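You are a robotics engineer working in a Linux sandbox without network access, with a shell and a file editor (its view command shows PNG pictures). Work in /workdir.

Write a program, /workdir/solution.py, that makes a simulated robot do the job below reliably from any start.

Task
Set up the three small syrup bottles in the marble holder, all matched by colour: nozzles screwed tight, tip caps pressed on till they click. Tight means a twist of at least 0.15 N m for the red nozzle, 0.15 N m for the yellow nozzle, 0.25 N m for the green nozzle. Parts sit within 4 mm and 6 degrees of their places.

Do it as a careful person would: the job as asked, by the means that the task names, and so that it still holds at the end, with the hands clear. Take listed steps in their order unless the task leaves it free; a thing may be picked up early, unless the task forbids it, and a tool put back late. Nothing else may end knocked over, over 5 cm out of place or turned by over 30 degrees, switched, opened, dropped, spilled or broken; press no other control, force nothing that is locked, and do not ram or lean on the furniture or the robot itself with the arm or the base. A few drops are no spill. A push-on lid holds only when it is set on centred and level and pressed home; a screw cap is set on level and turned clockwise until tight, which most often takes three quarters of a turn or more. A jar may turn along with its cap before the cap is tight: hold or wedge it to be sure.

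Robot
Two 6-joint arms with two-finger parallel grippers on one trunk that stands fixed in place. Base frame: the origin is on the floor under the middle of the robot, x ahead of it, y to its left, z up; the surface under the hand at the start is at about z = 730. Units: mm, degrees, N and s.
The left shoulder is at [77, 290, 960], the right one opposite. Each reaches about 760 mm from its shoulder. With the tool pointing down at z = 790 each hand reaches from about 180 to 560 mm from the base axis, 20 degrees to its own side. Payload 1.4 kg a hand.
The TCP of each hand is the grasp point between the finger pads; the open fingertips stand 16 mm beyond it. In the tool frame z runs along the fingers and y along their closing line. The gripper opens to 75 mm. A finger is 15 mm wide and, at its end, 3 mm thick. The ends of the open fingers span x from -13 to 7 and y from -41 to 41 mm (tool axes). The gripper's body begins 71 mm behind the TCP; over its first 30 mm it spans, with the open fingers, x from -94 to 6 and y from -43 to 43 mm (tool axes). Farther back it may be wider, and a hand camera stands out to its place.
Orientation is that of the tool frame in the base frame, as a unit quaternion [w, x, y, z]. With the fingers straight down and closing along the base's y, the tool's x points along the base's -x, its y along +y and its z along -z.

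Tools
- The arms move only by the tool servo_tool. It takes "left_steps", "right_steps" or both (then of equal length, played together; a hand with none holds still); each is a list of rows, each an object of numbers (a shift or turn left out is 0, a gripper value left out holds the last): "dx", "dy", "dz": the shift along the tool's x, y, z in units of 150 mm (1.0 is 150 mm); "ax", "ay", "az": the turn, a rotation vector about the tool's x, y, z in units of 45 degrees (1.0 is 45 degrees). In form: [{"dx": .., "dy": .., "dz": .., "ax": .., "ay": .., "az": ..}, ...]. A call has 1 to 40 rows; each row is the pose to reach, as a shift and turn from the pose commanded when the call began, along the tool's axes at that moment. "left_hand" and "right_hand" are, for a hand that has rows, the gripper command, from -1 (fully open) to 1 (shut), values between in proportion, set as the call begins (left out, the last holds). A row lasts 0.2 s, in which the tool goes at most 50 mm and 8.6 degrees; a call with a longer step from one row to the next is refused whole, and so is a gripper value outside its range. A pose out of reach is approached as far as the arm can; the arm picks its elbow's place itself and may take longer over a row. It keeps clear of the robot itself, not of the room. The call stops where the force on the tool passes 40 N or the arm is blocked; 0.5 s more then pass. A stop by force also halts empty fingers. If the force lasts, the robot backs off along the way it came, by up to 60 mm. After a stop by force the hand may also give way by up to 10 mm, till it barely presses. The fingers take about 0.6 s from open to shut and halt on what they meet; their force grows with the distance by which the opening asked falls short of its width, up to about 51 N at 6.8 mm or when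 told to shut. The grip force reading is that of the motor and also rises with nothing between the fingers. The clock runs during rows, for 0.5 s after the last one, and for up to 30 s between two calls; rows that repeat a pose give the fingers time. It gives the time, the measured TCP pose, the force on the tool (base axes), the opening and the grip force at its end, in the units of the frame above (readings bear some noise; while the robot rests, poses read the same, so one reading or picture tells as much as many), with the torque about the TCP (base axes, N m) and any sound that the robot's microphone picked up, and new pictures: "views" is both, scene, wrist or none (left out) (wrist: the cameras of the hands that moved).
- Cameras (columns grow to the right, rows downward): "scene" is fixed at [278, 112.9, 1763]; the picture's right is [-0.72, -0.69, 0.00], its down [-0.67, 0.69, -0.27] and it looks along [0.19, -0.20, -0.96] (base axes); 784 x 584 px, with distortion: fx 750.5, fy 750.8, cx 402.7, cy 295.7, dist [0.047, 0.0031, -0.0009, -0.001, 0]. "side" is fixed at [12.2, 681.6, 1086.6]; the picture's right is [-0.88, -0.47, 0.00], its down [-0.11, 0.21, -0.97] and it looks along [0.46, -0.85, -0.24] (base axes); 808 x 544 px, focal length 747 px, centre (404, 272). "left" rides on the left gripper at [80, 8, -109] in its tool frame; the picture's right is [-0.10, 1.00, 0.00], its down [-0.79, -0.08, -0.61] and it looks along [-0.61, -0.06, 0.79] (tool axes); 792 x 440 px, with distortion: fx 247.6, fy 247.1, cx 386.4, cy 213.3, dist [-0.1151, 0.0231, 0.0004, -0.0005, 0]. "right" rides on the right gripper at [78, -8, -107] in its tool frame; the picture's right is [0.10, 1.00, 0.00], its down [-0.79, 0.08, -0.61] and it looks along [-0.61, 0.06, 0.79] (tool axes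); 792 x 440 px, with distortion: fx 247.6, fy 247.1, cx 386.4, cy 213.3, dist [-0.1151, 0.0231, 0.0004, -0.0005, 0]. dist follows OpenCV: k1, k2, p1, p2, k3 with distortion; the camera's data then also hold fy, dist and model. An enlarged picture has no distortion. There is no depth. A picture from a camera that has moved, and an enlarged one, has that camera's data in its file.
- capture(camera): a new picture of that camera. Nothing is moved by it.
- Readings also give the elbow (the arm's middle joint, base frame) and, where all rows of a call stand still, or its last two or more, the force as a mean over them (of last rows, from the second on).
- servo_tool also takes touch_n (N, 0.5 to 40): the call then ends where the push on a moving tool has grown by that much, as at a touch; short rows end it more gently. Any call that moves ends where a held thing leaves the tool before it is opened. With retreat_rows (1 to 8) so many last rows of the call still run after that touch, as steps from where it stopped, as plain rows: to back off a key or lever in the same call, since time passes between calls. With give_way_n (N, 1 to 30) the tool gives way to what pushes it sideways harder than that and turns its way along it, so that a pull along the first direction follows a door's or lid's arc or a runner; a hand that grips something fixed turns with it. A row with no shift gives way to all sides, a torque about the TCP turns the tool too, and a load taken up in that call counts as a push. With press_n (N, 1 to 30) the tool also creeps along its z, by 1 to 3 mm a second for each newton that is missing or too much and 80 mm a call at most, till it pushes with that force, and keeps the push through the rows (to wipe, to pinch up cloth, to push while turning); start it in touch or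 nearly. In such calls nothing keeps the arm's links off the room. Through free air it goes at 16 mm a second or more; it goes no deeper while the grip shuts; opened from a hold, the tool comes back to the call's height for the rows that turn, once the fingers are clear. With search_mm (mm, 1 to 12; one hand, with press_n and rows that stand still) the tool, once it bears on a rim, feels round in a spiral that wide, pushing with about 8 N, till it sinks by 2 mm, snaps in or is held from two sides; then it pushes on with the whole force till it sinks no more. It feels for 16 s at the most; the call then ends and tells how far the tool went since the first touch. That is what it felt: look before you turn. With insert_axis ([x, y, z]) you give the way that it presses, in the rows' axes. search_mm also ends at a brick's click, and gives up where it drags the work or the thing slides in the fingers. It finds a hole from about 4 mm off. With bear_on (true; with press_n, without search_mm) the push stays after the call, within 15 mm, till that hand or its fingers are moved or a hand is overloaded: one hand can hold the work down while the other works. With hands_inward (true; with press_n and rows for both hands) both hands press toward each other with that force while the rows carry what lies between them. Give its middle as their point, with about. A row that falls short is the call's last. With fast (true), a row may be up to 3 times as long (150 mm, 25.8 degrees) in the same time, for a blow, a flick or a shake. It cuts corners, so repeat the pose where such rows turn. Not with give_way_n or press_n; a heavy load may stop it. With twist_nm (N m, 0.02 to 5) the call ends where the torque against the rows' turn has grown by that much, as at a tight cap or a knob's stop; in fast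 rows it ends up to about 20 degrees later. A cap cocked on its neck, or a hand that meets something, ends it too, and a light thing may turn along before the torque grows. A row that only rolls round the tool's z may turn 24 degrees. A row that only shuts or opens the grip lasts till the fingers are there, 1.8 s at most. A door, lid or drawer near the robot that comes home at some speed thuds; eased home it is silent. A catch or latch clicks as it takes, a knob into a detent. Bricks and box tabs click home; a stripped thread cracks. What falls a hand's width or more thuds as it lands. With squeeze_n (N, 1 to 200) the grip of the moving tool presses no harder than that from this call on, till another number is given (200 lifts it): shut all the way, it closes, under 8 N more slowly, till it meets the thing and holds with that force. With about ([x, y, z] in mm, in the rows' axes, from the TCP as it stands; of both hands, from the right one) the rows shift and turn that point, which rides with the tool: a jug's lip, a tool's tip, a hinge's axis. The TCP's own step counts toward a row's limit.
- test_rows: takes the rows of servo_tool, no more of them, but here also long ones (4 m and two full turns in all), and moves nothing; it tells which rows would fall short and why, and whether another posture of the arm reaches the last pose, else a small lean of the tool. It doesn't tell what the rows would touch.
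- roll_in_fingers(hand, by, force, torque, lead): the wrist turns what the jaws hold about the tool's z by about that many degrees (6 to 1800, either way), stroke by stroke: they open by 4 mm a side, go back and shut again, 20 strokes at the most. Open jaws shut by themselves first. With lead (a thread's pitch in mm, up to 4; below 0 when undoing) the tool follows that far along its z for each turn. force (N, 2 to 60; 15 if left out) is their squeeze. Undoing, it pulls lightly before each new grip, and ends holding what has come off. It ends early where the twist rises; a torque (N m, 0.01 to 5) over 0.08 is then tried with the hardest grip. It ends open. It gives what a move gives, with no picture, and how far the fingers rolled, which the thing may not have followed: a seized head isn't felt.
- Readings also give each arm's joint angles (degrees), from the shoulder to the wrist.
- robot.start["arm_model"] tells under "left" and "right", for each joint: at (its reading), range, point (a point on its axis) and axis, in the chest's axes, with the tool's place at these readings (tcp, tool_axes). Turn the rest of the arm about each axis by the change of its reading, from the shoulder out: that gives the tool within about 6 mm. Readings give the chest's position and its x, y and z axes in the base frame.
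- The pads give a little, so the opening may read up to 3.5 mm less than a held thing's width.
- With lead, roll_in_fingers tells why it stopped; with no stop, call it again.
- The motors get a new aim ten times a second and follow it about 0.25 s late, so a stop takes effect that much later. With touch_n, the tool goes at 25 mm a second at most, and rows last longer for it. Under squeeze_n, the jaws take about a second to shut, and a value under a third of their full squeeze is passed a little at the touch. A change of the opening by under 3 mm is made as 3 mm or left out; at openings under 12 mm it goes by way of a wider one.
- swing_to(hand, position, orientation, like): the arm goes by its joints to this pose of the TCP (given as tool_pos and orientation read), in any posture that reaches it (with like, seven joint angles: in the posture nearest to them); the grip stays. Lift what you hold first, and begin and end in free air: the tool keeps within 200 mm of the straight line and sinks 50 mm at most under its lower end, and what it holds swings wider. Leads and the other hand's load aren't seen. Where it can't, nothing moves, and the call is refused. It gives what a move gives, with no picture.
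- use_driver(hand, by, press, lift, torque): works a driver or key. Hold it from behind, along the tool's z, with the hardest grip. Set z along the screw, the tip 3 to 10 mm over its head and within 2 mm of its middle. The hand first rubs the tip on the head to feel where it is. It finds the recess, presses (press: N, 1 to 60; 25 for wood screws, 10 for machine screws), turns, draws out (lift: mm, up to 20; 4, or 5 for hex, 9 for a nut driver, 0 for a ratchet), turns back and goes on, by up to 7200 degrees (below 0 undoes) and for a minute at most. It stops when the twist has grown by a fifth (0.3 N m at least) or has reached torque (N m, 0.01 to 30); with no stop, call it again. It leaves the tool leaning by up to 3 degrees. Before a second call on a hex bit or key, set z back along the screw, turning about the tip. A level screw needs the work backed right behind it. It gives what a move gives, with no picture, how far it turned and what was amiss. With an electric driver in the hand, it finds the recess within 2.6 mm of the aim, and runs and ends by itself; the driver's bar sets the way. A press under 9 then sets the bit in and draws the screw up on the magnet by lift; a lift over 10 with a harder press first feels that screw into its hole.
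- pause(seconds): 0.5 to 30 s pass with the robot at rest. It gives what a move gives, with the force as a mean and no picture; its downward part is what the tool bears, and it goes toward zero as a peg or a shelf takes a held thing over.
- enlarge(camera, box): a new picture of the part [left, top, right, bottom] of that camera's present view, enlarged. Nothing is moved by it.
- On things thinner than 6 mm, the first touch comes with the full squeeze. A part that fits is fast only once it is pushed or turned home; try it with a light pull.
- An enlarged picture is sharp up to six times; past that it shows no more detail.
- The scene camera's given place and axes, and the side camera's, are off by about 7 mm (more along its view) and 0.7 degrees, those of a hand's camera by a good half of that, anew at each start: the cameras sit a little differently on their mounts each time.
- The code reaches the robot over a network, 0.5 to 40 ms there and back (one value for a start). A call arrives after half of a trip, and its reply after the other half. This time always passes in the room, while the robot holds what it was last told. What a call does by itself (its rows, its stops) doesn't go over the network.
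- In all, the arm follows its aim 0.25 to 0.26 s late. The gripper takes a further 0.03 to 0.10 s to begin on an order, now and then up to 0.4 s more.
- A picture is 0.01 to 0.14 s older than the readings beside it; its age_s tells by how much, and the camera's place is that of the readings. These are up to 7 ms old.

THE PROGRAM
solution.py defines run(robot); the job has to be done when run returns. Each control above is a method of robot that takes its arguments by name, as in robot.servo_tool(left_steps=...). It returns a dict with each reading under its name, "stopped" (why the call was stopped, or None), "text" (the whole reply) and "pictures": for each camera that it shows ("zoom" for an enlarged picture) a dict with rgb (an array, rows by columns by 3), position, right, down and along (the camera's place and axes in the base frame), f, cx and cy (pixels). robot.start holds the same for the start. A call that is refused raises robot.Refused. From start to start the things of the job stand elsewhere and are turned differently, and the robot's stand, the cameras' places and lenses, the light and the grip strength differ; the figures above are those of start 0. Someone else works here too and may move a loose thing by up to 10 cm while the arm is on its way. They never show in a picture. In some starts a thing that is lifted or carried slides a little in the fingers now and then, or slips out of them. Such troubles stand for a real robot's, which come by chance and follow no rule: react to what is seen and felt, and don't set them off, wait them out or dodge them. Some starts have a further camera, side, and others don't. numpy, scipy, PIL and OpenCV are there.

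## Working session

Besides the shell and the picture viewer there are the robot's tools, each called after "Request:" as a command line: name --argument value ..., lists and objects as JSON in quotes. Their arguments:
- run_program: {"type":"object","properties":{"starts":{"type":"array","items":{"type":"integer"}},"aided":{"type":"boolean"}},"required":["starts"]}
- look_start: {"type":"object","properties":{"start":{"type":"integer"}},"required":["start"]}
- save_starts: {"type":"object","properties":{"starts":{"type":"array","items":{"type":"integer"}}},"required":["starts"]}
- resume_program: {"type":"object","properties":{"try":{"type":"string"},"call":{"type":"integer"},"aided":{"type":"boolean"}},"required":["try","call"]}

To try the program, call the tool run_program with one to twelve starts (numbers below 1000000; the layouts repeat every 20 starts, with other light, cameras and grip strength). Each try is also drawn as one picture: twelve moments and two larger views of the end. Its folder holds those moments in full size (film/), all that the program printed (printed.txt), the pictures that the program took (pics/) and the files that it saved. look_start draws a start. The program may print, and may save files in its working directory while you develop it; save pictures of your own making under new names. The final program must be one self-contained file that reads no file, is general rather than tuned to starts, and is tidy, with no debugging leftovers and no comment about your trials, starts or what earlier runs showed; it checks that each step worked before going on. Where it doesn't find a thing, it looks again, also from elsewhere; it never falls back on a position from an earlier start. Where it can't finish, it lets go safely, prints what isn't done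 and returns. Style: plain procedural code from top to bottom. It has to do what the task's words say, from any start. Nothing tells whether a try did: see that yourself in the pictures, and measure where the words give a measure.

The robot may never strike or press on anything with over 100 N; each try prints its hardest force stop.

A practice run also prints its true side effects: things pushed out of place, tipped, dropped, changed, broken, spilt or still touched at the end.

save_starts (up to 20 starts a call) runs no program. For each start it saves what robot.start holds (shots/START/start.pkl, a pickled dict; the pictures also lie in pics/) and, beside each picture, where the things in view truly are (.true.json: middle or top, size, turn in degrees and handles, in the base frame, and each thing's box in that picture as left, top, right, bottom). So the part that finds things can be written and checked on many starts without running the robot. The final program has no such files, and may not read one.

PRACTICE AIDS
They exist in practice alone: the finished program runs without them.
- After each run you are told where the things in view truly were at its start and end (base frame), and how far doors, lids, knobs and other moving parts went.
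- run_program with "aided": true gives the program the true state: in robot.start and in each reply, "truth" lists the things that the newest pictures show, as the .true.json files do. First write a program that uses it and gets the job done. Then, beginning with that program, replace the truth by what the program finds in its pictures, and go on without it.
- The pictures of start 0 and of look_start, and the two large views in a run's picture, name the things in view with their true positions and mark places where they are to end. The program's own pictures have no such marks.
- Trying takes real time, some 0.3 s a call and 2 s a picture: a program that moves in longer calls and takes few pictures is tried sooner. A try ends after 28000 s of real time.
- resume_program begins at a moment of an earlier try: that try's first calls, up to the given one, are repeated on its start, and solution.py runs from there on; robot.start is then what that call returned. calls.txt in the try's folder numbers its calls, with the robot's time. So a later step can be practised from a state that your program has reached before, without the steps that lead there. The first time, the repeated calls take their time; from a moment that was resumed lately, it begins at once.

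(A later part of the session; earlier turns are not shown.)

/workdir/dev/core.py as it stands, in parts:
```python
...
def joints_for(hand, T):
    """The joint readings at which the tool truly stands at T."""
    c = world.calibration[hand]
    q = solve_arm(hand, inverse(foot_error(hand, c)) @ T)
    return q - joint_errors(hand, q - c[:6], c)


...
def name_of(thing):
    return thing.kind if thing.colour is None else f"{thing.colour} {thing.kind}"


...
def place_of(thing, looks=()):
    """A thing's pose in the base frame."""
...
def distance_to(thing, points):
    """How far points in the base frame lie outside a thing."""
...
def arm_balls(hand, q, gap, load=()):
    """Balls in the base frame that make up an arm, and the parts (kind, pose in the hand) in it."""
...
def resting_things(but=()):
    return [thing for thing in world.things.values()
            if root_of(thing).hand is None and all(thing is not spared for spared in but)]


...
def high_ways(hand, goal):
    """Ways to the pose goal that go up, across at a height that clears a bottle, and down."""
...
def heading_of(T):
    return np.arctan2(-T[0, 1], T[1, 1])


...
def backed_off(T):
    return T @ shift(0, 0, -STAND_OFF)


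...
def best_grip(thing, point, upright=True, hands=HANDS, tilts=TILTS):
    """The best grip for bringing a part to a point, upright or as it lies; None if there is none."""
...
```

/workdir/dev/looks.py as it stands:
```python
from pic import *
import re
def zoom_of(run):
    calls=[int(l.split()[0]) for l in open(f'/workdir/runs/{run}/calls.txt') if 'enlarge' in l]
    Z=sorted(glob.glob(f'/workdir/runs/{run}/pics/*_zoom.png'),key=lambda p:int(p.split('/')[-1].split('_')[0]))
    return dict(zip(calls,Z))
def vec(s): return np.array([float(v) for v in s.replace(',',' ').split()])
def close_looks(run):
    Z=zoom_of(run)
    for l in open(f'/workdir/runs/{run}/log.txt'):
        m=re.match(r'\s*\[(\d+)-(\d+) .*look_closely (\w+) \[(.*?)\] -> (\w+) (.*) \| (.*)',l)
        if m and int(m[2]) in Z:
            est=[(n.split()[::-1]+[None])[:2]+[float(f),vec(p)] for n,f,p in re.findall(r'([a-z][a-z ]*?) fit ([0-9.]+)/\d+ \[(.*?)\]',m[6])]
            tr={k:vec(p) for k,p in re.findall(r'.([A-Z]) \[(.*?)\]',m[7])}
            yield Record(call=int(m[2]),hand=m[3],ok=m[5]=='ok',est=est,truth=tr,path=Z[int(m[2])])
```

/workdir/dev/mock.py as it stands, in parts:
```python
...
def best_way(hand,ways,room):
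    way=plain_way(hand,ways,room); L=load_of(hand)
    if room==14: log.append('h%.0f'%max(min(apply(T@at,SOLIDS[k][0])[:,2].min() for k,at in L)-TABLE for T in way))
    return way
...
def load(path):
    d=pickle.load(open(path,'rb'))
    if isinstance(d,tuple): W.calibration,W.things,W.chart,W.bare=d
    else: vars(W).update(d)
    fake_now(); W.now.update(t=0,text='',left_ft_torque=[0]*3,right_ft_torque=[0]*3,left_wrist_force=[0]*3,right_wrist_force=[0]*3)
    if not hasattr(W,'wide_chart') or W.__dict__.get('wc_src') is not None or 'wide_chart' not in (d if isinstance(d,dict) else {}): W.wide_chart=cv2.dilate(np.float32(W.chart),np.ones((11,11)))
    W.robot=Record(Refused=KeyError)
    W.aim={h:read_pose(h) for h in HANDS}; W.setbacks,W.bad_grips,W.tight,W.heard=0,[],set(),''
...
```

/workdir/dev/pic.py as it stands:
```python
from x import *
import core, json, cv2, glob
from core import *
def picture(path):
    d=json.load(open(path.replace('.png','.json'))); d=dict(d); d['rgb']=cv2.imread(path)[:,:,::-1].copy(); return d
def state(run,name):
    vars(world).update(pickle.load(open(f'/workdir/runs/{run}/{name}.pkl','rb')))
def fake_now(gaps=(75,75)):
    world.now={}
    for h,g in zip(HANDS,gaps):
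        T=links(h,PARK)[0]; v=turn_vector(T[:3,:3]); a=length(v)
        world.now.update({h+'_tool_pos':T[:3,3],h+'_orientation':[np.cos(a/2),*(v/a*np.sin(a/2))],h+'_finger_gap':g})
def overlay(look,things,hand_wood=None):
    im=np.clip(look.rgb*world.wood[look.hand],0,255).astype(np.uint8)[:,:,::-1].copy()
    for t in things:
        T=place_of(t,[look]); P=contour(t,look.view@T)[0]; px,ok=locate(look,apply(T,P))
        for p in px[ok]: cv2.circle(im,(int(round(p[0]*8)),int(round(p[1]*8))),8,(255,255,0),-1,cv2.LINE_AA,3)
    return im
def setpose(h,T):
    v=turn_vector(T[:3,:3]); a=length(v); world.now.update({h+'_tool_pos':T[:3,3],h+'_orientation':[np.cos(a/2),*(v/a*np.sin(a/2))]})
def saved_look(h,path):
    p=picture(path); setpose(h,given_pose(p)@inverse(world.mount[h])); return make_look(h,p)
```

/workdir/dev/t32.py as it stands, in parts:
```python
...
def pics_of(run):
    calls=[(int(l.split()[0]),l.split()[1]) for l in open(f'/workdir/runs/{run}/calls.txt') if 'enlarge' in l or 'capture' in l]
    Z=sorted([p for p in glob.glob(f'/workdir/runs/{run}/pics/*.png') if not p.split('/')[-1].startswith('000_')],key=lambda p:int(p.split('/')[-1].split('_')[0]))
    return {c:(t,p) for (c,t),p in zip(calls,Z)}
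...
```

```bash
cd /workdir; cat src/b_vis.py | tail -n +331; cat dev/mock.py; cat dev/ed.py; nproc; free -g
```

```text
    scale = f / max(length(seen_as[:3, 3]), 60)
    span = max(reach * scale, 2.5)
    step = max(0.6, span / 14)
    width = max(2, round(max(2.0, 0.45 * scale) / step))
    half = int(span / step) + width + 1
    offsets = np.arange(-half, half + 1) * step / f
    pixels = to_pixels(look, xy[:, None] + offsets[:, None] * normal[:, None])
    shown = (seen[:, 2] > 25) & (np.hypot(*xy.T) < 1.9) & in_frame(look, pixels).all(1)
    shown &= ~is_hidden(pieces, xy, 0.02)
    points, xy, normal, rgb = points[shown], xy[shown], normal[shown], sample(look.rgb, pixels[shown])
    rows, spots = np.arange(len(xy)), np.arange(width + 1, 2 * half - width)
    sums = np.c_[np.zeros(len(xy)), np.cumsum(likeness(rgb, thing), 1)]
    inner = (sums[:, spots] - sums[:, spots - width]) / width
    drop = inner - (sums[:, spots + width + 1] - sums[:, spots + 1]) / width
    best = (drop * (1 - 0.4 * ((spots - half) * step / span) ** 2)).argmax(1)
    found = (drop[rows, best] > 0.07) & (best > 0) & (best < len(spots) - 1)
    if thing.kind != "holder":
        found &= inner[rows, best] > 0.12
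    across = rgb[rows[:, None], spots[best][:, None] + np.arange(-width - 1, width + 2)]
    contrast = across[:, :1] - across[:, -1:]
    share = ((across - across[:, -1:]) * contrast).sum(2) / ((contrast ** 2).sum(2) + 1e-9)
    edge = offsets[spots[best]] + ((np.clip(share, 0, 1).sum(1) - width - 1.5) * step + EDGE_INSET) / f
    return Record(points=points[found], normal=normal[found], shown=len(xy), scale=scale,
                  level=((xy * normal).sum(1) + edge)[found])


def adjust(looks, things, reaches, loose=(), hands=()):
    """Fits the things' poses, the places of the loose looks and the hands' calibrations to edges.

    Each thing's fit becomes the share of its edges in view that lie where they should.
    """
    starts = [thing.at for thing in things]
    priors = [CALIBRATION_SD] * len(hands) + [HAND_SD] * len(loose) + [thing.sd for thing in things]
    sd, cuts = np.concatenate(priors), np.cumsum([len(prior) for prior in priors])[:-1]
    x = np.concatenate([world.calibration[hand] for hand in hands] + [look.slack for look in loose]
                       + [np.zeros(6)] * len(things))

    def poses(values):
        parts = np.split(values.copy(), cuts)
        world.calibration.update(zip(hands, parts))
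        for look, slack in zip(loose, parts[len(hands):]):
            look.slack = slack
            place_camera(look)
        for thing, start, step in zip(things, starts, parts[-len(things):]):
            thing.at = nudged(start, step)
        return np.array([look.eye for look in looks] + [place_of(thing, looks) for thing in things])

    back = np.linalg.inv(poses(x))
    moves = np.array([(poses(x + step) @ back - np.eye(4)) / step.sum() for step in np.diag(sd * 1e-5)])
    slopes = moves[:, :, (0, 1, 2, 2, 0, 1), (3, 3, 3, 1, 2, 0)].transpose(1, 2, 0)
    for reach in reaches:
        bodies, pairs = poses(x), []
        for (i, look), (j, thing) in product(enumerate(looks), enumerate(things, len(looks))):
            if thing.kind != "fingers" or thing.look is look:
                pairs.append((i, j, find_edges(look, thing, look.view @ bodies[j], reach,
                                               blockers(look, thing, looks))))
        for _ in range(3):
            bodies = poses(x)
            weight, pull = np.diag(sd ** -2), -x / sd ** 2
            for i, j, edges in pairs:
                points, look = apply(bodies[j], edges.points), looks[i]
                seen = apply(look.view, points)
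                edges.miss = ((flat(seen) * edges.normal).sum(1) - edges.level) * look.f[0]
                slope = np.c_[edges.normal, -(edges.normal * flat(seen)).sum(1)] / seen[:, 2:]
                slope = look.f[0] * slope @ look.view[:3, :3]
                jacobian, chain = np.c_[slope, np.cross(points, slope)], slopes[j] - slopes[i]
                spread = max(0.35, reach * edges.scale / 6)
                trust = 0.3 * min(1, edges.scale) / (spread ** 2 + edges.miss ** 2)
                weight += chain.T @ (jacobian.T * trust @ jacobian) @ chain
                pull -= chain.T @ (jacobian.T @ (trust * edges.miss))
            x = x + np.linalg.solve(weight, pull)
    poses(x)
    for j, thing in enumerate(things, len(looks)):
        own = [edges for _, k, edges in pairs if k == j]
        hits = sum((abs(edges.miss) < 0.55 + 0.25 * edges.scale).sum() for edges in own)
        thing.shown = sum(edges.shown for edges in own)
        thing.fit = hits / max(thing.shown, 20)


# ---------------------------------------------------------------- finding the parts

# The height of a part's patch of colour, and the least and the greatest area of it.
PATCHES = {"bottle": (42, 250, 9000), "nozzle": (9, 600, 3200), "cap": (7, 70, 750)}
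CELL = 5.0
CHART_X, CHART_Y = np.arange(120, 900, CELL), np.arange(-650, 650, CELL)
CHART_SPOTS = box(CHART_X, CHART_Y, [TABLE]).reshape(len(CHART_X), -1, 3)


def colour_patches(look, colour, wood_share=0.15):
    """The rays round each patch of a colour that has at least this share of wood about it."""
    mask = cv2.morphologyEx(np.uint8(is_coloured(look.rgb, colour)), cv2.MORPH_CLOSE, np.ones((3, 3)))
    patches = []
    for outline in cv2.findContours(mask, cv2.RETR_EXTERNAL, cv2.CHAIN_APPROX_NONE)[0]:
        out = outline[:, 0] - outline[:, 0].mean(0)
        around = outline[:, 0] + out * (0.2 + 3 / (np.hypot(*out.T)[:, None] + 1e-6))
        if len(outline) >= 10 and is_wood(sample(look.rgb, around)).mean() >= wood_share:
            patches.append(rays_through(look, cv2.convexHull(outline)[:, 0]))
    return patches


def likely_places(look, patches, kind, base=0.0):
    """The middles of the patches that have about the size of a part and lie on the bench."""
    height, least, most = PATCHES[kind]
    moments = [cv2.moments(np.float32(ground_points(look.eye, rays, base + height))) for rays in patches]
    places = [np.array([m["m10"], m["m01"]]) / m["m00"] for m in moments if least < m["m00"] < most]
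    return [p for p in places if 130 < p[0] < 830 and abs(p[1]) < 580]


def agree_roughly(looks):
    """Finds calibrations under which the patches of colour fall together on the table."""
    spots = []
    for (i, look), (c, colour) in product(enumerate(looks), enumerate(COLOURS)):
        patches = colour_patches(look, colour, 0.55)
        for k, kind in enumerate(("cap", "nozzle")):
            for x, y in likely_places(look, patches, kind):
                spots.append((i, 2 * c + k, *apply(look.view, (x, y, TABLE + 8))))
    spots = np.array(spots).reshape(-1, 5)
    origin, sort = spots[:, 0], spots[:, 1]

    def gaps(hands, x):
        """The offsets between like spots of different looks; x is in standard deviations."""
        world.calibration.update(zip(hands, x.reshape(len(hands), -1) * CALIBRATION_SD))
        own = [i for i, look in enumerate(looks) if look.hand in hands]
        points = np.vstack([ground_points(place_camera(looks[i]), spots[origin == i, 2:], 8) for i in own])
        a, b = origin[np.isin(origin, own)], sort[np.isin(origin, own)]
        first, second = np.nonzero((a[:, None] < a) & (b[:, None] == b))
        return points[first] - points[second]

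    def closeness(offsets, spread):
        return np.exp(-(offsets ** 2).sum(1) / (2 * spread ** 2))

    def refine(hands, x, spreads):
        for spread in spreads:
            offsets = gaps(hands, x)
            slope = np.stack([(gaps(hands, x + step) - offsets).ravel() * 1e3 for step in np.eye(len(x)) * 1e-3])
            for _ in range(4):
                trust = slope * np.repeat(closeness(offsets, spread), 2) / spread ** 2
                step = np.linalg.solve(trust @ slope.T + np.eye(len(x)), -trust @ offsets.ravel() - x)
                x, offsets = x + step, offsets + (step @ slope).reshape(-1, 2)
        return closeness(gaps(hands, x), 6).sum() - 0.2 * x @ x, x

    trials = np.zeros((9 ** 3, len(CALIBRATION_SD)))
    trials[:, 3:6] = box(*[np.linspace(-2.6, 2.6, 9)] * 3)
    found = []
    for hand in HANDS:
        best = sorted(trials, key=lambda x: 0.3 * x @ x - closeness(gaps([hand], x), 18).sum())[:5]
        found.append(max((refine([hand], x, (20, 12, 7)) for x in best), key=lambda result: result[0])[1])
    refine(HANDS, np.concatenate(found), (30, 18, 10, 6, 4))


def cover(look, thing):
    """How much of a thing's outline is filled with its colour, less the colour around it."""
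    seen_as = look.view @ place_of(thing, [look])
    body = apply(seen_as, SYRUP if thing.kind == "bottle" else SOLIDS[thing.kind][0])
    if body[:, 2].min() < 25:
        return None
    corners, rim = flat(body), 3 / length(seen_as[:3, 3])
    xy = np.stack(np.meshgrid(*np.linspace(corners.min(0) - 3 * rim, corners.max(0) + 3 * rim, 20).T), -1)
    xy = xy.reshape(-1, 2)
    pixels = to_pixels(look, xy)
    shown = in_frame(look, pixels) & (np.hypot(*xy.T) < 1.9) & ~is_hidden(blockers(look, thing, [look]), xy, 0.02)
    inside, around = within(corners, xy), ~within(corners, xy, rim)
    if (shown & inside).sum() < 0.6 * inside.sum() or not (shown & around).any():
        return None
    coloured = is_coloured(sample(look.rgb, pixels), thing.colour)
    return coloured[shown & inside].mean() - 2 * coloured[shown & around].mean()


def mean_cover(looks, thing):
    covers = [c for c in (cover(look, thing) for look in looks) if c is not None]
    return sum(max(c, 0) for c in covers) / (len(covers) + 0.3)


def resting_poses(kind, x, y, base):
    if kind != "cap":
        return [shift(x, y, TABLE + base)]
    return [shift(x, y, TABLE + 10)] + [shift(x, y, TABLE + 7) @ spin(UP * heading) @ spin(EY * np.pi / 2)
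                                        for heading in ANGLES[:24:4]]


def detect(looks, kind, colour, base=0.0):
    """The part of this kind and colour, standing this high, that best explains the pictures, or None."""
    places = []
    for look in looks:
        patches = colour_patches(look, colour, 0 if base else 0.15)
        below = likely_places(look, patches, "bottle") if base > NOZZLE_SEAT - 5 else []
        for p in likely_places(look, patches, kind, base) + below:
            if all(length(p - known) > 5 for known in places):
                places.append(p)
    guesses = [[new_thing(kind, colour, at) for at in resting_poses(kind, *p, base)] for p in places]
    best, best_score = None, 0.25
    for options in sorted(guesses, key=lambda options: -mean_cover(looks, options[0]))[:3]:
        for thing in options[:1] + sorted(options[1:], key=lambda option: -mean_cover(looks, option))[:2]:
            adjust(looks, [thing], (4, 2, 1.5) if kind == "cap" else (8, 4, 2, 1.5))
            score = thing.fit * np.sqrt(mean_cover(looks, thing))
            if score > best_score:
                best, best_score = thing, score
        if best_score > 0.6:
            break
    return best


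def detect_holder(looks):
    """The holder is the best match of a pale bar with three darker wells, seen from above."""
    cell = 4.0
    grid = np.stack(np.meshgrid(np.arange(200, 850, cell), np.arange(-400, 450, cell),
                                [TABLE + HOLDER_RIM], indexing="ij"), -1)[:, :, 0]
    total, count = np.zeros(grid.shape[:2]), np.full(grid.shape[:2], 0.01)
    for look in looks:
        pixels, inside = locate(look, grid)
        pale = np.log(sample(look.rgb, pixels)[..., 2] + 0.07)
        total, count = total + np.clip(pale, -0.1, 0.6) * inside, count + inside
    paleness, best = np.float32(total / count), (0, None)
    offsets = np.stack(np.meshgrid(*[np.arange(-34, 35) * cell] * 2, indexing="ij"), -1)
    for heading in np.arange(0, 180, 4) * DEG:
        local = offsets @ turn(UP * heading)[:2, :2]
        beyond = (abs(local) - HOLDER_HALF).max(-1)
        wells = np.min([np.hypot(local[..., 0] - x, local[..., 1]) for x in WELLS.values()], 0) < WELL_RADIUS
        top, around = (beyond < 0) & ~wells, (beyond > 2) & (beyond < 16)
        pattern = top / top.sum() - 0.5 * wells / wells.sum() - 0.5 * around / around.sum()
        match = cv2.filter2D(paleness, -1, np.float32(pattern))
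        x, y, _ = grid[np.unravel_index(match.argmax(), match.shape)]
        if match.max() > best[0]:
            best = match.max(), pose(turn(UP * heading), (x, y, TABLE))
    if best[1] is None:
        return None
    holder = new_thing("holder", None, best[1])
    adjust(looks, [holder], (8, 4, 2, 2))
    return holder if holder.fit > 0.25 else None


def label_evidence(looks, holder):
    """Above zero where the holder's colour labels are on the side that its pose puts them."""
    evidence = 0.0
    for look, sign, (colour, x) in product(looks, (1, -1), WELLS.items()):
        eye = apply(inverse(holder.at), look.eye[:3, 3])
        spots = box(sign * (x + np.arange(-22, 23, 4)), [-sign * HOLDER_HALF[1]], (11, 15, 19, 23))
        slant = -sign * (eye[1] - spots[0, 1]) / length(eye - spots.mean(0))
        points = apply(holder.at, spots)
        pixels, shown = locate(look, points)
        shown &= ~is_hidden(blockers(look, holder, looks), flat(apply(look.view, points)), 0.02)
        if slant > 0.12 and shown.any():
            coloured = is_coloured(sample(look.rgb, pixels[shown]), colour)
            evidence += sign * slant * shown.mean() * (coloured.mean() - 0.2)
    return evidence


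def hole_evidence(looks, cap):
    """Above zero where a cap's hole is at the end that its pose puts it."""
    evidence, T = 0.0, place_of(cap, looks)
    for look, sign in product(looks, (1, -1)):
        eye = apply(inverse(T), look.eye[:3, 3])
        slant = (-sign * eye[2] - 10) / length(eye)
        points = apply(T, np.vstack([circle(r, -10 * sign, ANGLES[::4])[0] for r in (1.8, 5.5)]))
        pixels, shown = locate(look, points)
        shown &= ~is_hidden(blockers(look, cap, looks), flat(apply(look.view, points)), 0.0)
        hole_size = 8 * slant * look.f[0] / length(eye)
        if slant > 0.15 and hole_size > 2 and shown[:12].sum() > 5 and shown[12:].sum() > 3:
            light = np.log(sample(look.rgb, pixels).max(1) + 0.05)
            darker = np.median(light[12:][shown[12:]]) - np.median(light[:12][shown[:12]])
            evidence += sign * min(hole_size / 8, 2) ** 2 * np.clip(darker / 0.12 - 1, -1, 1)
    return evidence


def make_sense_of(sights, finger_looks):
    """Calibrates both arms from the pictures, and finds all the parts in them."""
    world.things = {}
    agree_roughly(sights)
    fingers = [new_thing("fingers", None, np.eye(4), look.hand, FIXED_SD) for look in finger_looks]
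    for thing, look in zip(fingers, finger_looks):
        thing.look = look
    for wanted, reaches in ((PARTS[:4], (8, 5, 3, 2, 1.5)), (PARTS, (3, 1.5)), (PARTS, (1.5,))):
        for kind, colour in wanted:
            if (kind, colour) not in world.things or world.things[kind, colour].fit < 0.6:
                thing = detect_holder(sights) if kind == "holder" else detect(sights, kind, colour)
                if thing:
                    world.things[kind, colour] = thing
        adjust(sights + finger_looks, list(world.things.values()) + fingers, reaches,
               sights + finger_looks, HANDS)


def chart_table(sights):
    """Guesses the height of all that is no part of the job from where the bare table can't be seen."""
    layers = np.array([CHART_SPOTS + UP * height for height in (0, 45, 85)])
    clear = np.zeros(layers.shape[:3], bool)
    for look, (k, layer) in product(sights, enumerate(layers)):
        mat = (chroma(look.rgb)[..., 0] < -0.18) & (look.rgb[..., 1] > 0.6)
        pixels, inside = locate(look, layer)
        clear[k] |= inside & (sample(cv2.erode(np.float32(is_wood(look.rgb) | mat), np.ones((3, 3))), pixels) > 0.9)
    parts = np.any([distance_to(thing, CHART_SPOTS) < 22 for thing in world.things.values()], 0)
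    bare = (cv2.medianBlur(np.uint8(clear[0]), 5) > 0) | parts
    taken = ~bare & ((np.cumsum(bare, 0) > 0) | (CHART_X[:, None] > 340))
    inset = CELL * cv2.distanceTransform(np.uint8(taken), cv2.DIST_L2, 3)
    amid_table = bare & ~parts & (np.cumsum(bare, 0) > 8) & np.roll(clear[1] & clear[2], -8, 0)
    posts = cv2.dilate(np.uint8(~clear[1] & ~clear[2] & amid_table), np.ones((7, 7))) > 0
    near = CHART_X[:, None] < 540
    world.chart = np.minimum(np.maximum(3 * inset + 30 * taken, 110 * (posts & near)), np.where(near, 110, 330))
    world.bare, world.wide_chart = bare & ~posts, cv2.dilate(np.float32(world.chart), np.ones((11, 11)))


"""Kinematic dry run of the planning chain: python mock.py pkl..."""
from pic import *
import traceback
W=world
def fake_order(control,**k):
    if control=='test_rows': return {'text':'ok'}
    assert control=='servo_tool',control
    dt=0.5
    for h in HANDS:
        if h+'_steps' in k:
            rows=k[h+'_steps']; dt+=0.2*len(rows); r=rows[-1]; v=np.array([r.get(a,0) for a in ROW_KEYS])
            T=read_pose(h)@nudged(np.eye(4),np.r_[v[:3]*150,v[3:]*45*DEG]); setpose(h,T)
            if leeway(h,joints(h))<-0.5: print('    !! leeway',h,leeway(h,joints(h)),joints(h)/DEG)
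        if h+'_hand' in k:
            g=(1-k[h+'_hand'])*37.5; dt+=0.8
            if g<1:
                T=tool(h); near=min([t for t in W.things.values() if t.kind!='holder'],key=lambda t:distance_to(t,apply(T,[PINCH]))[0])
                g=(20 if abs(T[:3,1]@place_of(near)[:3,2])>0.7 else WIDTH[near.kind])-1
            W.now[h+'_finger_gap']=g
    W.now['t']+=dt; W.now['text']='click'; W.now['stopped']=None
    return W.now
def setpose(h,T):
    v=turn_vector(T[:3,:3]); a=length(v); W.now.update({h+'_tool_pos':T[:3,3],h+'_orientation':[np.cos(a/2),*(v/a*np.sin(a/2))]})
def stroke(nozzle,heading):
    follow(nozzle.hand,screw_path(nozzle,turn_left_to(nozzle.hand,heading),0,5*DEG)); nozzle.at=inverse(tool(nozzle.hand))@shift(*place_of(nozzle)[:2,3],TABLE+108); return True
core.order=fake_order; core.look_around=lambda *a:None; core.look_closely=lambda *a:None; core.hole_evidence=lambda *a:1; core.tightening_stroke=stroke; core.gauge_cap=lambda c:None
def snap(cap,tip):
    move(cap.hand,shift(0,0,-15)@tool(cap.hand)); return True
core.snap_home=snap
plain_send=core.send
def send(hand,aims,**o):
    s=plain_send(hand,aims,**o); held=[t for t in W.things.values() if t.hand==hand]
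    for t in held:   # things rest on what is under them
        low=min(height_of(p)-(7 if p.kind=='cap' else 0) for p in stack_of(t))
        if low<0: setpose(hand,shift(0,0,-low)@read_pose(hand)); W.aim[hand]=read_pose(hand)
    return s
core.send=send
log=[]
def spy(name,fmt):
    f=getattr(core,name)
    def g(*a,**k):
        r=f(*a,**k); s=fmt(a,r)
        if s: log.append(s)
        return r
    setattr(core,name,g)
spy('move_over',lambda a,r:'MOVE %s->(%d,%d)'%(a[0].kind,*a[1][:2]))
spy('steady',lambda a,r:'hold %s arc%d c%.0f'%(r.hand[0],len(r.arc),r.cost))
spy('take',lambda a,r:r and '%s:%s t%.0f'%(a[0].kind[0].upper(),a[0].hand[0],np.arcsin(tool(a[0].hand)[2,0]*-1)/DEG))
plain_way=core.best_way
def best_way(hand,ways,room):
    way=plain_way(hand,ways,room); L=load_of(hand)
    if room==14: log.append('h%.0f'%max(min(apply(T@at,SOLIDS[k][0])[:,2].min() for k,at in L)-TABLE for T in way))
    return way
core.best_way=best_way
def load(path):
    d=pickle.load(open(path,'rb'))
    if isinstance(d,tuple): W.calibration,W.things,W.chart,W.bare=d
    else: vars(W).update(d)
    fake_now(); W.now.update(t=0,text='',left_ft_torque=[0]*3,right_ft_torque=[0]*3,left_wrist_force=[0]*3,right_wrist_force=[0]*3)
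    if not hasattr(W,'wide_chart') or W.__dict__.get('wc_src') is not None or 'wide_chart' not in (d if isinstance(d,dict) else {}): W.wide_chart=cv2.dilate(np.float32(W.chart),np.ones((11,11)))
    W.robot=Record(Refused=KeyError)
    W.aim={h:read_pose(h) for h in HANDS}; W.setbacks,W.bad_grips,W.tight,W.heard=0,[],set(),''
if __name__=='__main__':
  flip=int(sys.argv[1])
  for path in sys.argv[2:]:
    load(path); print('==',path,'holder',W.things['holder',None].at[:2,3].round(),'%.0f'%(np.arctan2(*W.things['holder',None].at[1::-1,0])/DEG),flush=True)
    for c in COLOURS:
        cap=W.things['cap',c]
        if flip and is_lying(cap.at): cap.at=cap.at@spin(EY*np.pi)
    for col in sorted(COLOURS,key=lambda c:-well_of(c)[0]):
        log.clear(); t0=time.process_time(); r0=W.now['t']
        try:
            for step in (core.set_nozzle_on,core.tighten,core.press_cap_on,core.seat_bottle): step(*parts_of(col))
        except Trouble as e:
            print('  ',col,' '.join(log),'TROUBLE',step.__name__,e,flush=True); break
        print('  ',col,' '.join(log),'| cpu %.0f robot %.0f'%(time.process_time()-t0,W.now['t']-r0),flush=True)
def sub(path, old, new, count=1):
    path='/workdir/src/'+path; s=open(path).read(); assert old in s, (path, old[:60]); open(path,'w').write(s.replace(old,new,count))
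def cut(path, a, b, new):
    path='/workdir/src/'+path; s=open(path).read(); i=s.index(a); j=s.index(b,i+1) if b else len(s); open(path,'w').write(s[:i]+new+s[j:])
2
               total        used        free      shared  buff/cache   available
Mem:               3           0           3           0           0           3
Swap:              0           0           0
```

```bash
cd /workdir; ls runs/029_start10 | head -40; sed -n 1348,1356p runs/029_start10/calls.txt | cut -c1-260; cat dev/seg.sh; cat dev/pic.py | head -60; cat dev/t32.py | head -30
```

```text
c1.pkl
c10.pkl
c11.pkl
c12.pkl
c13.pkl
c14.pkl
c15.pkl
c16.pkl
c17.pkl
c18.pkl
c19.pkl
c2.pkl
c20.pkl
c21.pkl
c22.pkl
c23.pkl
c24.pkl
c25.pkl
c26.pkl
c27.pkl
c28.pkl
c29.pkl
c3.pkl
c30.pkl
c31.pkl
c32.pkl
c33.pkl
c34.pkl
c35.pkl
c36.pkl
c4.pkl
c5.pkl
c6.pkl
c7.pkl
c8.pkl
c9.pkl
calls.txt
film
film.png
log.txt
1348 1881.3 s servo_tool
1349 1884.9 s servo_tool
1350 1885.0 s test_rows
1351 1885.1 s test_rows
1352 1893.5 s servo_tool
1353 1893.5 s capture
1354 1893.6 s enlarge
1355 1894.7 s servo_tool
1356 1895.6 s servo_tool
#!/bin/sh
# seg.sh RUN from to : log lines for calls from..to
awk -v a=$2 -v b=$3 '{ if (match($0,/\[[0-9]+/)) n=substr($0,RSTART+1,RLENGTH-1)+0; if (n>=a && n<=b && $0 !~ /best_grip|checkpoint/) print }' /workdir/runs/$1/log.txt | sed 's/ cpu[0-9.]*//; s/  */ /g' | cut -c1-${4:-200}
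from x import *
import core, json, cv2, glob
from core import *
def picture(path):
    d=json.load(open(path.replace('.png','.json'))); d=dict(d); d['rgb']=cv2.imread(path)[:,:,::-1].copy(); return d
def state(run,name):
    vars(world).update(pickle.load(open(f'/workdir/runs/{run}/{name}.pkl','rb')))
def fake_now(gaps=(75,75)):
    world.now={}
    for h,g in zip(HANDS,gaps):
        T=links(h,PARK)[0]; v=turn_vector(T[:3,:3]); a=length(v)
        world.now.update({h+'_tool_pos':T[:3,3],h+'_orientation':[np.cos(a/2),*(v/a*np.sin(a/2))],h+'_finger_gap':g})
def overlay(look,things,hand_wood=None):
    im=np.clip(look.rgb*world.wood[look.hand],0,255).astype(np.uint8)[:,:,::-1].copy()
    for t in things:
        T=place_of(t,[look]); P=contour(t,look.view@T)[0]; px,ok=locate(look,apply(T,P))
        for p in px[ok]: cv2.circle(im,(int(round(p[0]*8)),int(round(p[1]*8))),8,(255,255,0),-1,cv2.LINE_AA,3)
    return im
def setpose(h,T):
    v=turn_vector(T[:3,:3]); a=length(v); world.now.update({h+'_tool_pos':T[:3,3],h+'_orientation':[np.cos(a/2),*(v/a*np.sin(a/2))]})
def saved_look(h,path):
    p=picture(path); setpose(h,given_pose(p)@inverse(world.mount[h])); return make_look(h,p)
from looks import *
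import os
def pics_of(run):
    calls=[(int(l.split()[0]),l.split()[1]) for l in open(f'/workdir/runs/{run}/calls.txt') if 'enlarge' in l or 'capture' in l]
    Z=sorted([p for p in glob.glob(f'/workdir/runs/{run}/pics/*.png') if not p.split('/')[-1].startswith('000_')],key=lambda p:int(p.split('/')[-1].split('_')[0]))
    return {c:(t,p) for (c,t),p in zip(calls,Z)}
if __name__=='__main__':
  ims=[]
  for run,cs in (('029_start9',(1584,1585,1651,1652)),('029_start10',(327,328)),('029_start11',(309,310))):
    P=pics_of(run)
    for c in cs:
        t,p=P[c]; d=json.load(open(p.replace('.png','.json'))); print(run,c,t,os.path.basename(p),d['position'],d['along'],d.get('age_s'))
        ims.append(cv2.resize(cv2.imread(p),(560,311)))
  cv2.imwrite('v1.png',np.vstack([np.hstack(ims[i:i+2]) for i in range(0,8,2)]))
```

```bash
cd /workdir; sh dev/seg.sh 029_start10 1330 1575 230 | grep -v "press lag" | head -90
```

```text
 [1348-1348 t1881] seek [10] holder -> True 
 [1348-1348 t1881] seek [10] yellow cap -> True 
 [1349-1352 t1894] travel left [ 366.7 -179.7 787.7] -> None 
 [1353-1354 t1894] look_closely left ['red cap'] -> ok red cap fit 0.79/66 [ 367.4 -214.6 736. ] | rC [357, -218, 737] y-6 t89
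 [1354-1354 t1894] hole_evidence [1] red cap -> 3.8900015 
 [1348-1360 t1899] take red cap [ 460.1 -100.2 873.5] True -> True 
 *[1360] fetched q7 -31 red cap [ 368.4 -207.9 736.7] tilt 88.4 F [-0.5 -4.2 1.9] Mz -0.13 gap 12.2 rN [451, -107, 857] y8 t0 rC [355, -211, 737] y-3 t90
 [1360-1370 t1910] travel left [403.1 -78. 897.9] -> None 
 [1371-1371 t1910] seek [1] holder -> True 
 [1371-1371 t1910] seek [1] yellow nozzle -> False 
 [1372-1373 t1910] look_closely left ['red nozzle'] -> ok red nozzle fit 1.00/62 [462.5 -99.9 839. ] | rN [451, -107, 857] y8 t0
 *[1373] sighted fit 0.90 q7 -91 red cap [416.1 -58.1 896.4] tilt 6.8 F [-1. -0.4 -0.1] Mz 0.00 gap 12.2 rN [451, -107, 857] y8 t0 rC [405, -65, 896] y-88 t6
 [1374-1375 t1912] look_closely left ['red nozzle'] -> RAISED red nozzle fit 0.30/6 [462.5 -99.9 839. ] | rN [451, -107, 857] y8 t0
 [1375-1381 t1916] line_up red cap -10 [462.5 -99.9 880.1] -> None err [-0.1 0.4 1.8]
 *[1381] cap lined q7 -96 red cap [ 462.5 -100.3 888.3] tilt 0.3 F [-1.2 3.9 -0.5] Mz 0.02 gap 12.2 rN [451, -107, 857] y8 t0 rC [451, -107, 888] y-88 t1
 [1411-1411 t1938] seek [1] yellow nozzle -> False 
 [1412-1413 t1938] look_closely left ['red nozzle'] -> ok red nozzle fit 1.00/62 [ 462.3 -102. 840.3] | rN [453, -106, 857] y7 t0
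 *[1413] sighted fit 0.91 q7 -89 red cap [416.1 -74.8 898.5] tilt 0.3 F [ 1.2 -4.7 -0.4] Mz -0.05 gap 12.2 rN [453, -106, 857] y7 t0 rC [407, -80, 897] y-88 t0
 [1414-1415 t1940] look_closely left ['red nozzle'] -> RAISED red nozzle fit 0.20/4 [ 462.3 -102. 840.3] | rN [453, -106, 857] y7 t0
 [1415-1421 t1944] line_up red cap -10 [ 462.3 -102. 881.4] -> None err [-0.2 0.3 0.2]
 *[1421] cap lined q7 -96 red cap [ 462.5 -102.3 891.2] tilt 0.3 F [ 0.3 -2.6 0.2] Mz -0.02 gap 12.2 rN [453, -106, 857] y7 t0 rC [451, -109, 889] y-88 t0
 [1451-1451 t1966] seek [1] yellow nozzle -> False 
 [1452-1453 t1966] look_closely left ['red nozzle'] -> ok red nozzle fit 0.98/62 [ 464.4 -100.5 840.7] | rN [454, -106, 857] y7 t0
 *[1453] sighted fit 0.90 q7 -89 red cap [416.1 -77.7 899.8] tilt 0.8 F [ 0.3 -5.7 -0.2] Mz 0.02 gap 12.2 rN [454, -106, 857] y7 t0 rC [405, -84, 898] y-88 t1
 [1454-1455 t1968] look_closely left ['red nozzle'] -> RAISED red nozzle fit 0.00/10 [ 464.4 -100.5 840.7] | rN [454, -106, 857] y7 t0
 [1455-1462 t1973] line_up red cap -10 [466.4 -99.7 881.8] -> None err [-0.2 0.8 0.3]
 *[1462] cap lined q7 -97 red cap [ 466.7 -100.5 891.5] tilt 0.1 F [0.2 0.1 0.4] Mz -0.01 gap 12.2 rN [454, -106, 857] y7 t0 rC [456, -107, 890] y-88 t0
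 [1492-1492 t1995] seek [1] yellow nozzle -> False 
 [1493-1494 t1995] look_closely left ['red nozzle'] -> ok red nozzle fit 0.98/62 [ 462.8 -101. 840.6] | rN [454, -105, 857] y8 t0
 *[1494] sighted fit 0.90 q7 -89 red cap [418.6 -76.7 899.9] tilt 0.4 F [ 0.4 -3.6 0.8] Mz -0.01 gap 12.2 rN [454, -105, 857] y8 t0 rC [410, -82, 898] y-87 t1
 [1495-1496 t1996] look_closely left ['red nozzle'] -> RAISED red nozzle fit 0.15/3 [ 462.8 -101. 840.6] | rN [454, -105, 857] y8 t0
 [1496-1502 t2000] line_up red cap -10 [ 460.7 -101.8 881.7] -> None err [-0.3 -1. 3.8]
 *[1502] cap lined q7 -95 red cap [ 461.2 -100.9 888. ] tilt 0.6 F [-0.3 0.7 1.2] Mz -0.01 gap 12.2 rN [454, -106, 857] y8 t0 rC [450, -107, 886] y-88 t1
 [1510-1510 t2006] seek [1] yellow nozzle -> False 
 [1511-1512 t2006] look_closely left ['red nozzle'] -> ok red nozzle fit 0.98/62 [ 463.2 -101. 840.5] | rN [454, -105, 857] y8 t0
 *[1512] sighted fit 0.90 q7 -90 red cap [416.8 -76.4 899.8] tilt 0.3 F [ 2.5 -5.4 -1.4] Mz -0.01 gap 12.2 rN [454, -105, 857] y8 t0 rC [407, -81, 898] y-88 t1
 [1513-1514 t2008] look_closely left ['red nozzle'] -> RAISED red nozzle fit 0.15/3 [ 463.2 -101. 840.5] | rN [454, -105, 857] y8 t0
 [1514-1521 t2012] line_up red cap -10 [ 464. -103.1 881.6] -> None err [-0.4 0.8 -0.3]
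 *[1521] cap lined q7 -96 red cap [ 464.5 -103.9 892. ] tilt 0.3 F [-0.2 -0.2 0.2] Mz -0.01 gap 12.2 rN [454, -105, 857] y8 t0 rC [453, -110, 891] y-88 t1
 [1529-1529 t2018] seek [1] yellow nozzle -> False 
 [1530-1531 t2018] look_closely left ['red nozzle'] -> ok red nozzle fit 0.97/61 [ 462.8 -100.9 840.8] | rN [454, -106, 857] y8 t0
 *[1531] sighted fit 0.90 q7 -89 red cap [416.5 -76.2 897.4] tilt 0.5 F [ 1.2 -3.3 -0.7] Mz 0.01 gap 12.2 rN [454, -106, 857] y8 t0 rC [407, -81, 896] y-87 t1
 [1532-1533 t2019] look_closely left ['red nozzle'] -> RAISED red nozzle fit 0.15/3 [ 462.8 -100.9 840.8] | rN [454, -106, 857] y8 t0
 [1533-1541 t2025] line_up red cap -10 [462. -98.8 881.9] -> None err [0.1 0.5 0.6]
 *[1541] cap lined q7 -96 red cap [461.9 -99.4 891.3] tilt 0.3 F [ 1.8 -6. -0.7] Mz -0.02 gap 12.2 rN [454, -106, 857] y8 t0 rC [451, -105, 889] y-88 t1
[1348-1569 t2046] press_cap_on red nozzle red bottle red cap -> RAISED 
Setback: the red cap doesn't click on
 [1571-1576 t2062] travel left [ 366.5 -216.7 756.4] -> None 
[1569-1586 t2077] back_out -> None 
```

```bash
cd /workdir/dev; cat > t40.py <<'E'
from t32 import *
run='029_start10'; P=pics_of(run); ims=[]
cs=[c for c in sorted(P) if 1335<=c<=1415 and P[c][1].endswith(('left.png','right.png'))]
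print(cs)
for c in cs[-6:]:
    im=cv2.resize(cv2.imread(P[c][1]),(660,366)); cv2.putText(im,str(c),(10,30),0,1,(0,0,255),2); ims.append(im)
cv2.imwrite('v1.png',np.vstack([np.hstack(ims[i:i+2]) for i in range(0,6,2)]))
E
timeout 100 python t40.py; grep -n "checkpoint" ../runs/029_start10/log.txt | tail -14; grep -n "yN\|yB" ../runs/029_start10/log.txt | tail -8 | cut -c1-220
```

```text
[1336, 1338, 1340, 1345, 1347, 1353, 1371, 1411]
543:checkpoint c23 call 1296
559:checkpoint c24 call 1308
566:checkpoint c25 call 1348
725:checkpoint c26 call 1569
732:checkpoint c27 call 1619
743:checkpoint c28 call 1635
750:checkpoint c29 call 1683
775:checkpoint c30 call 1709
781:checkpoint c31 call 1750
816:checkpoint c32 call 1801
824:checkpoint c33 call 1893
841:checkpoint c34 call 1915
848:checkpoint c35 call 1962
879:checkpoint c36 call 2003
201:  *[610] step 0.21 q7 89 yellow nozzle [408.3 -18.5 839.5] tilt 0.1 F [-1.4  0.8  0.3] Mz 0.23 gap 37.6 yB [398, -25, 790] y119 t1 yN [399, -25, 857] y-153 t1
202:  *[611] step 0.41 q7 88 yellow nozzle [408.7 -18.6 839.6] tilt 0.2 F [-2.9 -0.5  0. ] Mz 0.48 gap 37.6 yB [398, -25, 790] y119 t1 yN [399, -25, 857] y-154 t1
203:  *[612] step 0.30 q7 85 yellow nozzle [409.2 -18.9 839.9] tilt 0.4 F [-2.1  0.9 -0.2] Mz 0.39 gap 37.6 yB [399, -24, 790] y116 t1 yN [400, -25, 857] y-157 t1
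204:  *[613] step 0.30 q7 82 yellow nozzle [408.6 -18.8 839.6] tilt 0.2 F [ 0.2  0.4 -0.8] Mz 0.35 gap 37.6 yB [399, -23, 790] y113 t1 yN [400, -24, 857] y-160 t1
205:  *[614] step 0.60 q7 82 yellow nozzle [409.7 -18.2 839.7] tilt 0.5 F [-2.1 -0.4  0.2] Mz 0.65 gap 37.6 yB [400, -23, 790] y113 t1 yN [401, -24, 857] y-160 t1
810:  *[1794] fetched q7 16 yellow cap [ 483.8 -232.6  736.8] tilt 90.8 F [ 1.1  0.4 -0.1] Mz 0.02 gap 12.9 yN [407, -72, 754] y-162 t90 yC [470, -238, 739] y77 t90
813: [1800-1801 t2468 cpu0.1] look_closely right ['yellow nozzle'] -> RAISED yellow nozzle fit 0.01/89 [407.7  -8.5 837.6] | yN [407, -72, 754] y-162 t90
897:END -H [474, 69, 748] y-22 t0 rN [405, 96, 865] y23 t0 yN [407, -72, 754] y-162 t90 gN [542, 39, 865] y84 t0 rB [405, 96, 798] y142 t0 yB [387, -9, 754] y-162 t90 gB [542, 39, 798] y-137 t0 rC [405, 96, 882] y-148 t0
```

View /workdir/dev/v1.png

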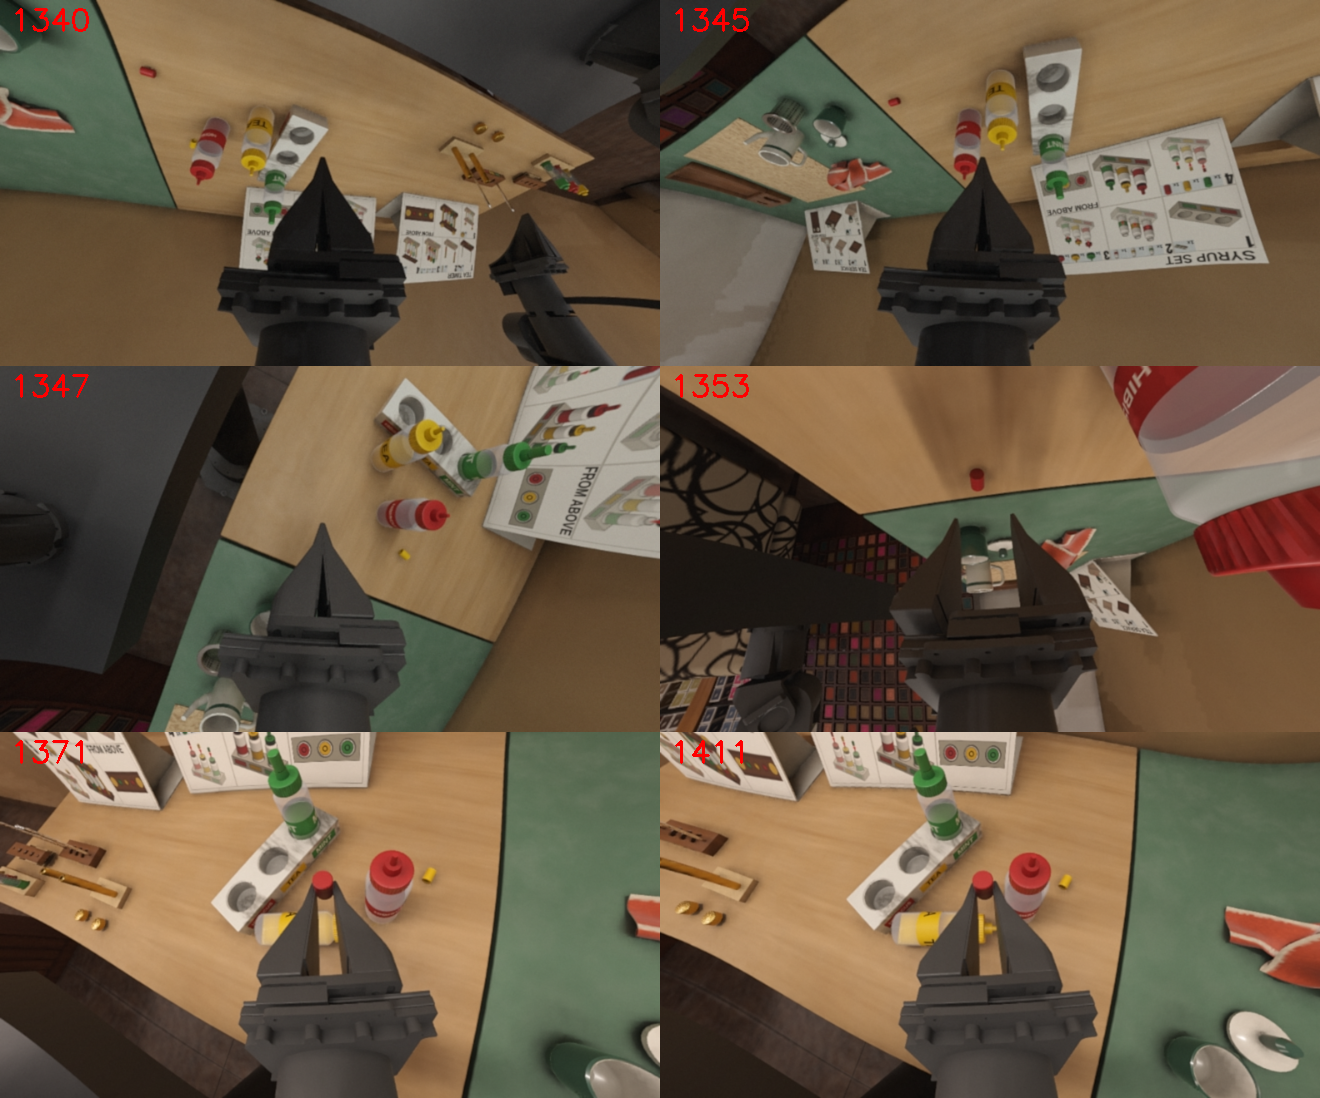

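```bash
cd /workdir/dev; cat > t41.py <<'E'
from t32 import *
import mock
run='029_start10'
mock.load(f'/workdir/runs/{run}/c25.pkl')
P=pics_of(run)
for k,t in world.things.items(): print(k,place_of(t)[:3,3].round(),t.bearer and name_of(t.bearer))
cap=world.things['cap','red']; nz=world.things['nozzle','red']
g=best_grip(cap,nz.at[:3,3]+UP*CAP_SEAT,tilts=CAP_TILTS); print(g.hand,g.cost,g.tilt/DEG,heading_of(g.pose)/DEG,joints_for(g.hand,g.pose)/DEG)
def rep(q,tag):
    pts,r=arm_balls('left',q,38); out=[]
    for t in resting_things():
        d=distance_to(t,pts)-r
        if d.min()<45: out.append('%s %.0f (r%.0f at %s)'%(name_of(t),d.min(),r[d.argmin()],pts[d.argmin()].round()))
    print(tag,(q/DEG).round(),out)
rep(joints_for('left',g.pose),'grip'); rep(joints_for('left',backed_off(g.pose)),'back')
way=best_way('left',high_ways('left',backed_off(g.pose)),20)
for T in way[-14:]: rep(joints_for('left',T),T[:3,3].round())
E
timeout 200 python t41.py; ls ../runs/029_start10/film; python - <<'E'
import json,glob
print(open('/workdir/runs/029_start10/printed.txt').read()[:1500])
E
```

```text
('holder', None) [478.  54. 730.] None
('nozzle', 'red') [ 460. -100.  837.] None
('nozzle', 'yellow') [406. -17. 838.] None
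('nozzle', 'green') [552.  43. 845.] holder
('bottle', 'red') [ 460. -100.  730.] red nozzle
('bottle', 'yellow') [406. -17. 730.] yellow nozzle
('bottle', 'green') [552.  43. 738.] green nozzle
('cap', 'red') [ 365. -212.  736.] None
('cap', 'yellow') [ 523. -154.  736.] None
('cap', 'green') [552.  43. 881.] green nozzle
left 26.447887758901402 35.0 -92.17717044722367 [ 57.07  67.16  56.54  23.8   68.01 -29.39]
grip [ 57.  67.  57.  24.  68. -29.] ['yellow nozzle 41 (r18 at [379. -68. 792.])', 'yellow bottle 16 (r18 at [379. -68. 792.])', 'red cap 12 (r0 at [ 385. -208.  735.])']
back [ 55.  57.  67.  24.  67. -31.] ['red nozzle 42 (r16 at [ 398. -147.  850.])', 'yellow nozzle -3 (r18 at [380. -39. 833.])', 'red bottle 41 (r16 at [ 398. -147.  850.])', 'yellow bottle -7 (r18 at [380. -39. 833.])', 'red cap 38 (r0 at [ 386. -183.  771.])']
[429. -98. 922.] [ 45.  46.  55.  51.  70. -31.] ['red nozzle 31 (r0 at [451. -96. 906.])']
[ 411. -126.  918.] [ 48.  48.  53.  50.  69. -31.] ['red nozzle 43 (r0 at [ 433. -126.  901.])']
[ 390. -153.  913.] [ 52.  49.  51.  48.  68. -31.] []
[ 367. -180.  908.] [ 55.  51.  50.  47.  67. -31.] []
[ 367. -180.  896.] [ 55.  51.  53.  44.  67. -31.] []
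[ 367. -180.  884.] [ 55.  51.  55.  42.  67. -31.] ['yellow nozzle 44 (r18 at [380. -39. 929.])']
[ 367. -180.  872.] [ 55.  52.  57.  39.  67. -31.] ['yellow nozzle 34 (r18 at [380. -39. 917.])']
[ 367. -180.  860.] [ 55.  52.  59.  37.  67. -31.] ['yellow nozzle 25 (r18 at [380. -39. 905.])', 'yellow bottle 40 (r18 at [380. -39. 905.])']
[ 367. -180.  848.] [ 55.  52.  61.  35.  67. -31.] ['yellow nozzle 18 (r18 at [380. -39. 893.])', 'yellow bottle 29 (r18 at [380. -39. 893.])']
[ 367. -180.  836.] [ 55.  53.  63.  32.  67. -31.] ['yellow nozzle 14 (r18 at [380. -39. 881.])', 'yellow bottle 18 (r18 at [380. -39. 881.])']
[ 367. -180.  824.] [ 55.  54.  64.  30.  67. -31.] ['yellow nozzle 4 (r18 at [380. -39. 869.])', 'yellow bottle 9 (r18 at [380. -39. 869.])']
[ 367. -180.  812.] [ 55.  55.  65.  28.  67. -31.] ['yellow nozzle -3 (r18 at [380. -39. 857.])', 'yellow bottle 2 (r18 at [380. -39. 857.])']
[ 367. -180.  800.] [ 55.  56.  66.  26.  67. -31.] ['red nozzle 43 (r16 at [ 398. -147.  862.])', 'yellow nozzle -3 (r18 at [380. -39. 845.])', 'red bottle 44 (r0 at [ 412. -147.  837.])', 'yellow bottle -1 (r18 at [380. -39. 845.])']
[ 367. -180.  788.] [ 55.  57.  67.  24.  67. -31.] ['red nozzle 42 (r16 at [ 398. -147.  850.])', 'yellow nozzle -3 (r18 at [380. -39. 833.])', 'red bottle 41 (r16 at [ 398. -147.  850.])', 'yellow bottle -7 (r18 at [380. -39. 833.])', 'red cap 38 (r0 at [ 386. -183.  771.])']
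00_0s.png
01_65s.png
02_126s.png
03_258s.png
04_414s.png
05_662s.png
06_927s.png
07_1161s.png
08_1430s.png
09_1956s.png
10_2407s.png
11_2774s.png
```

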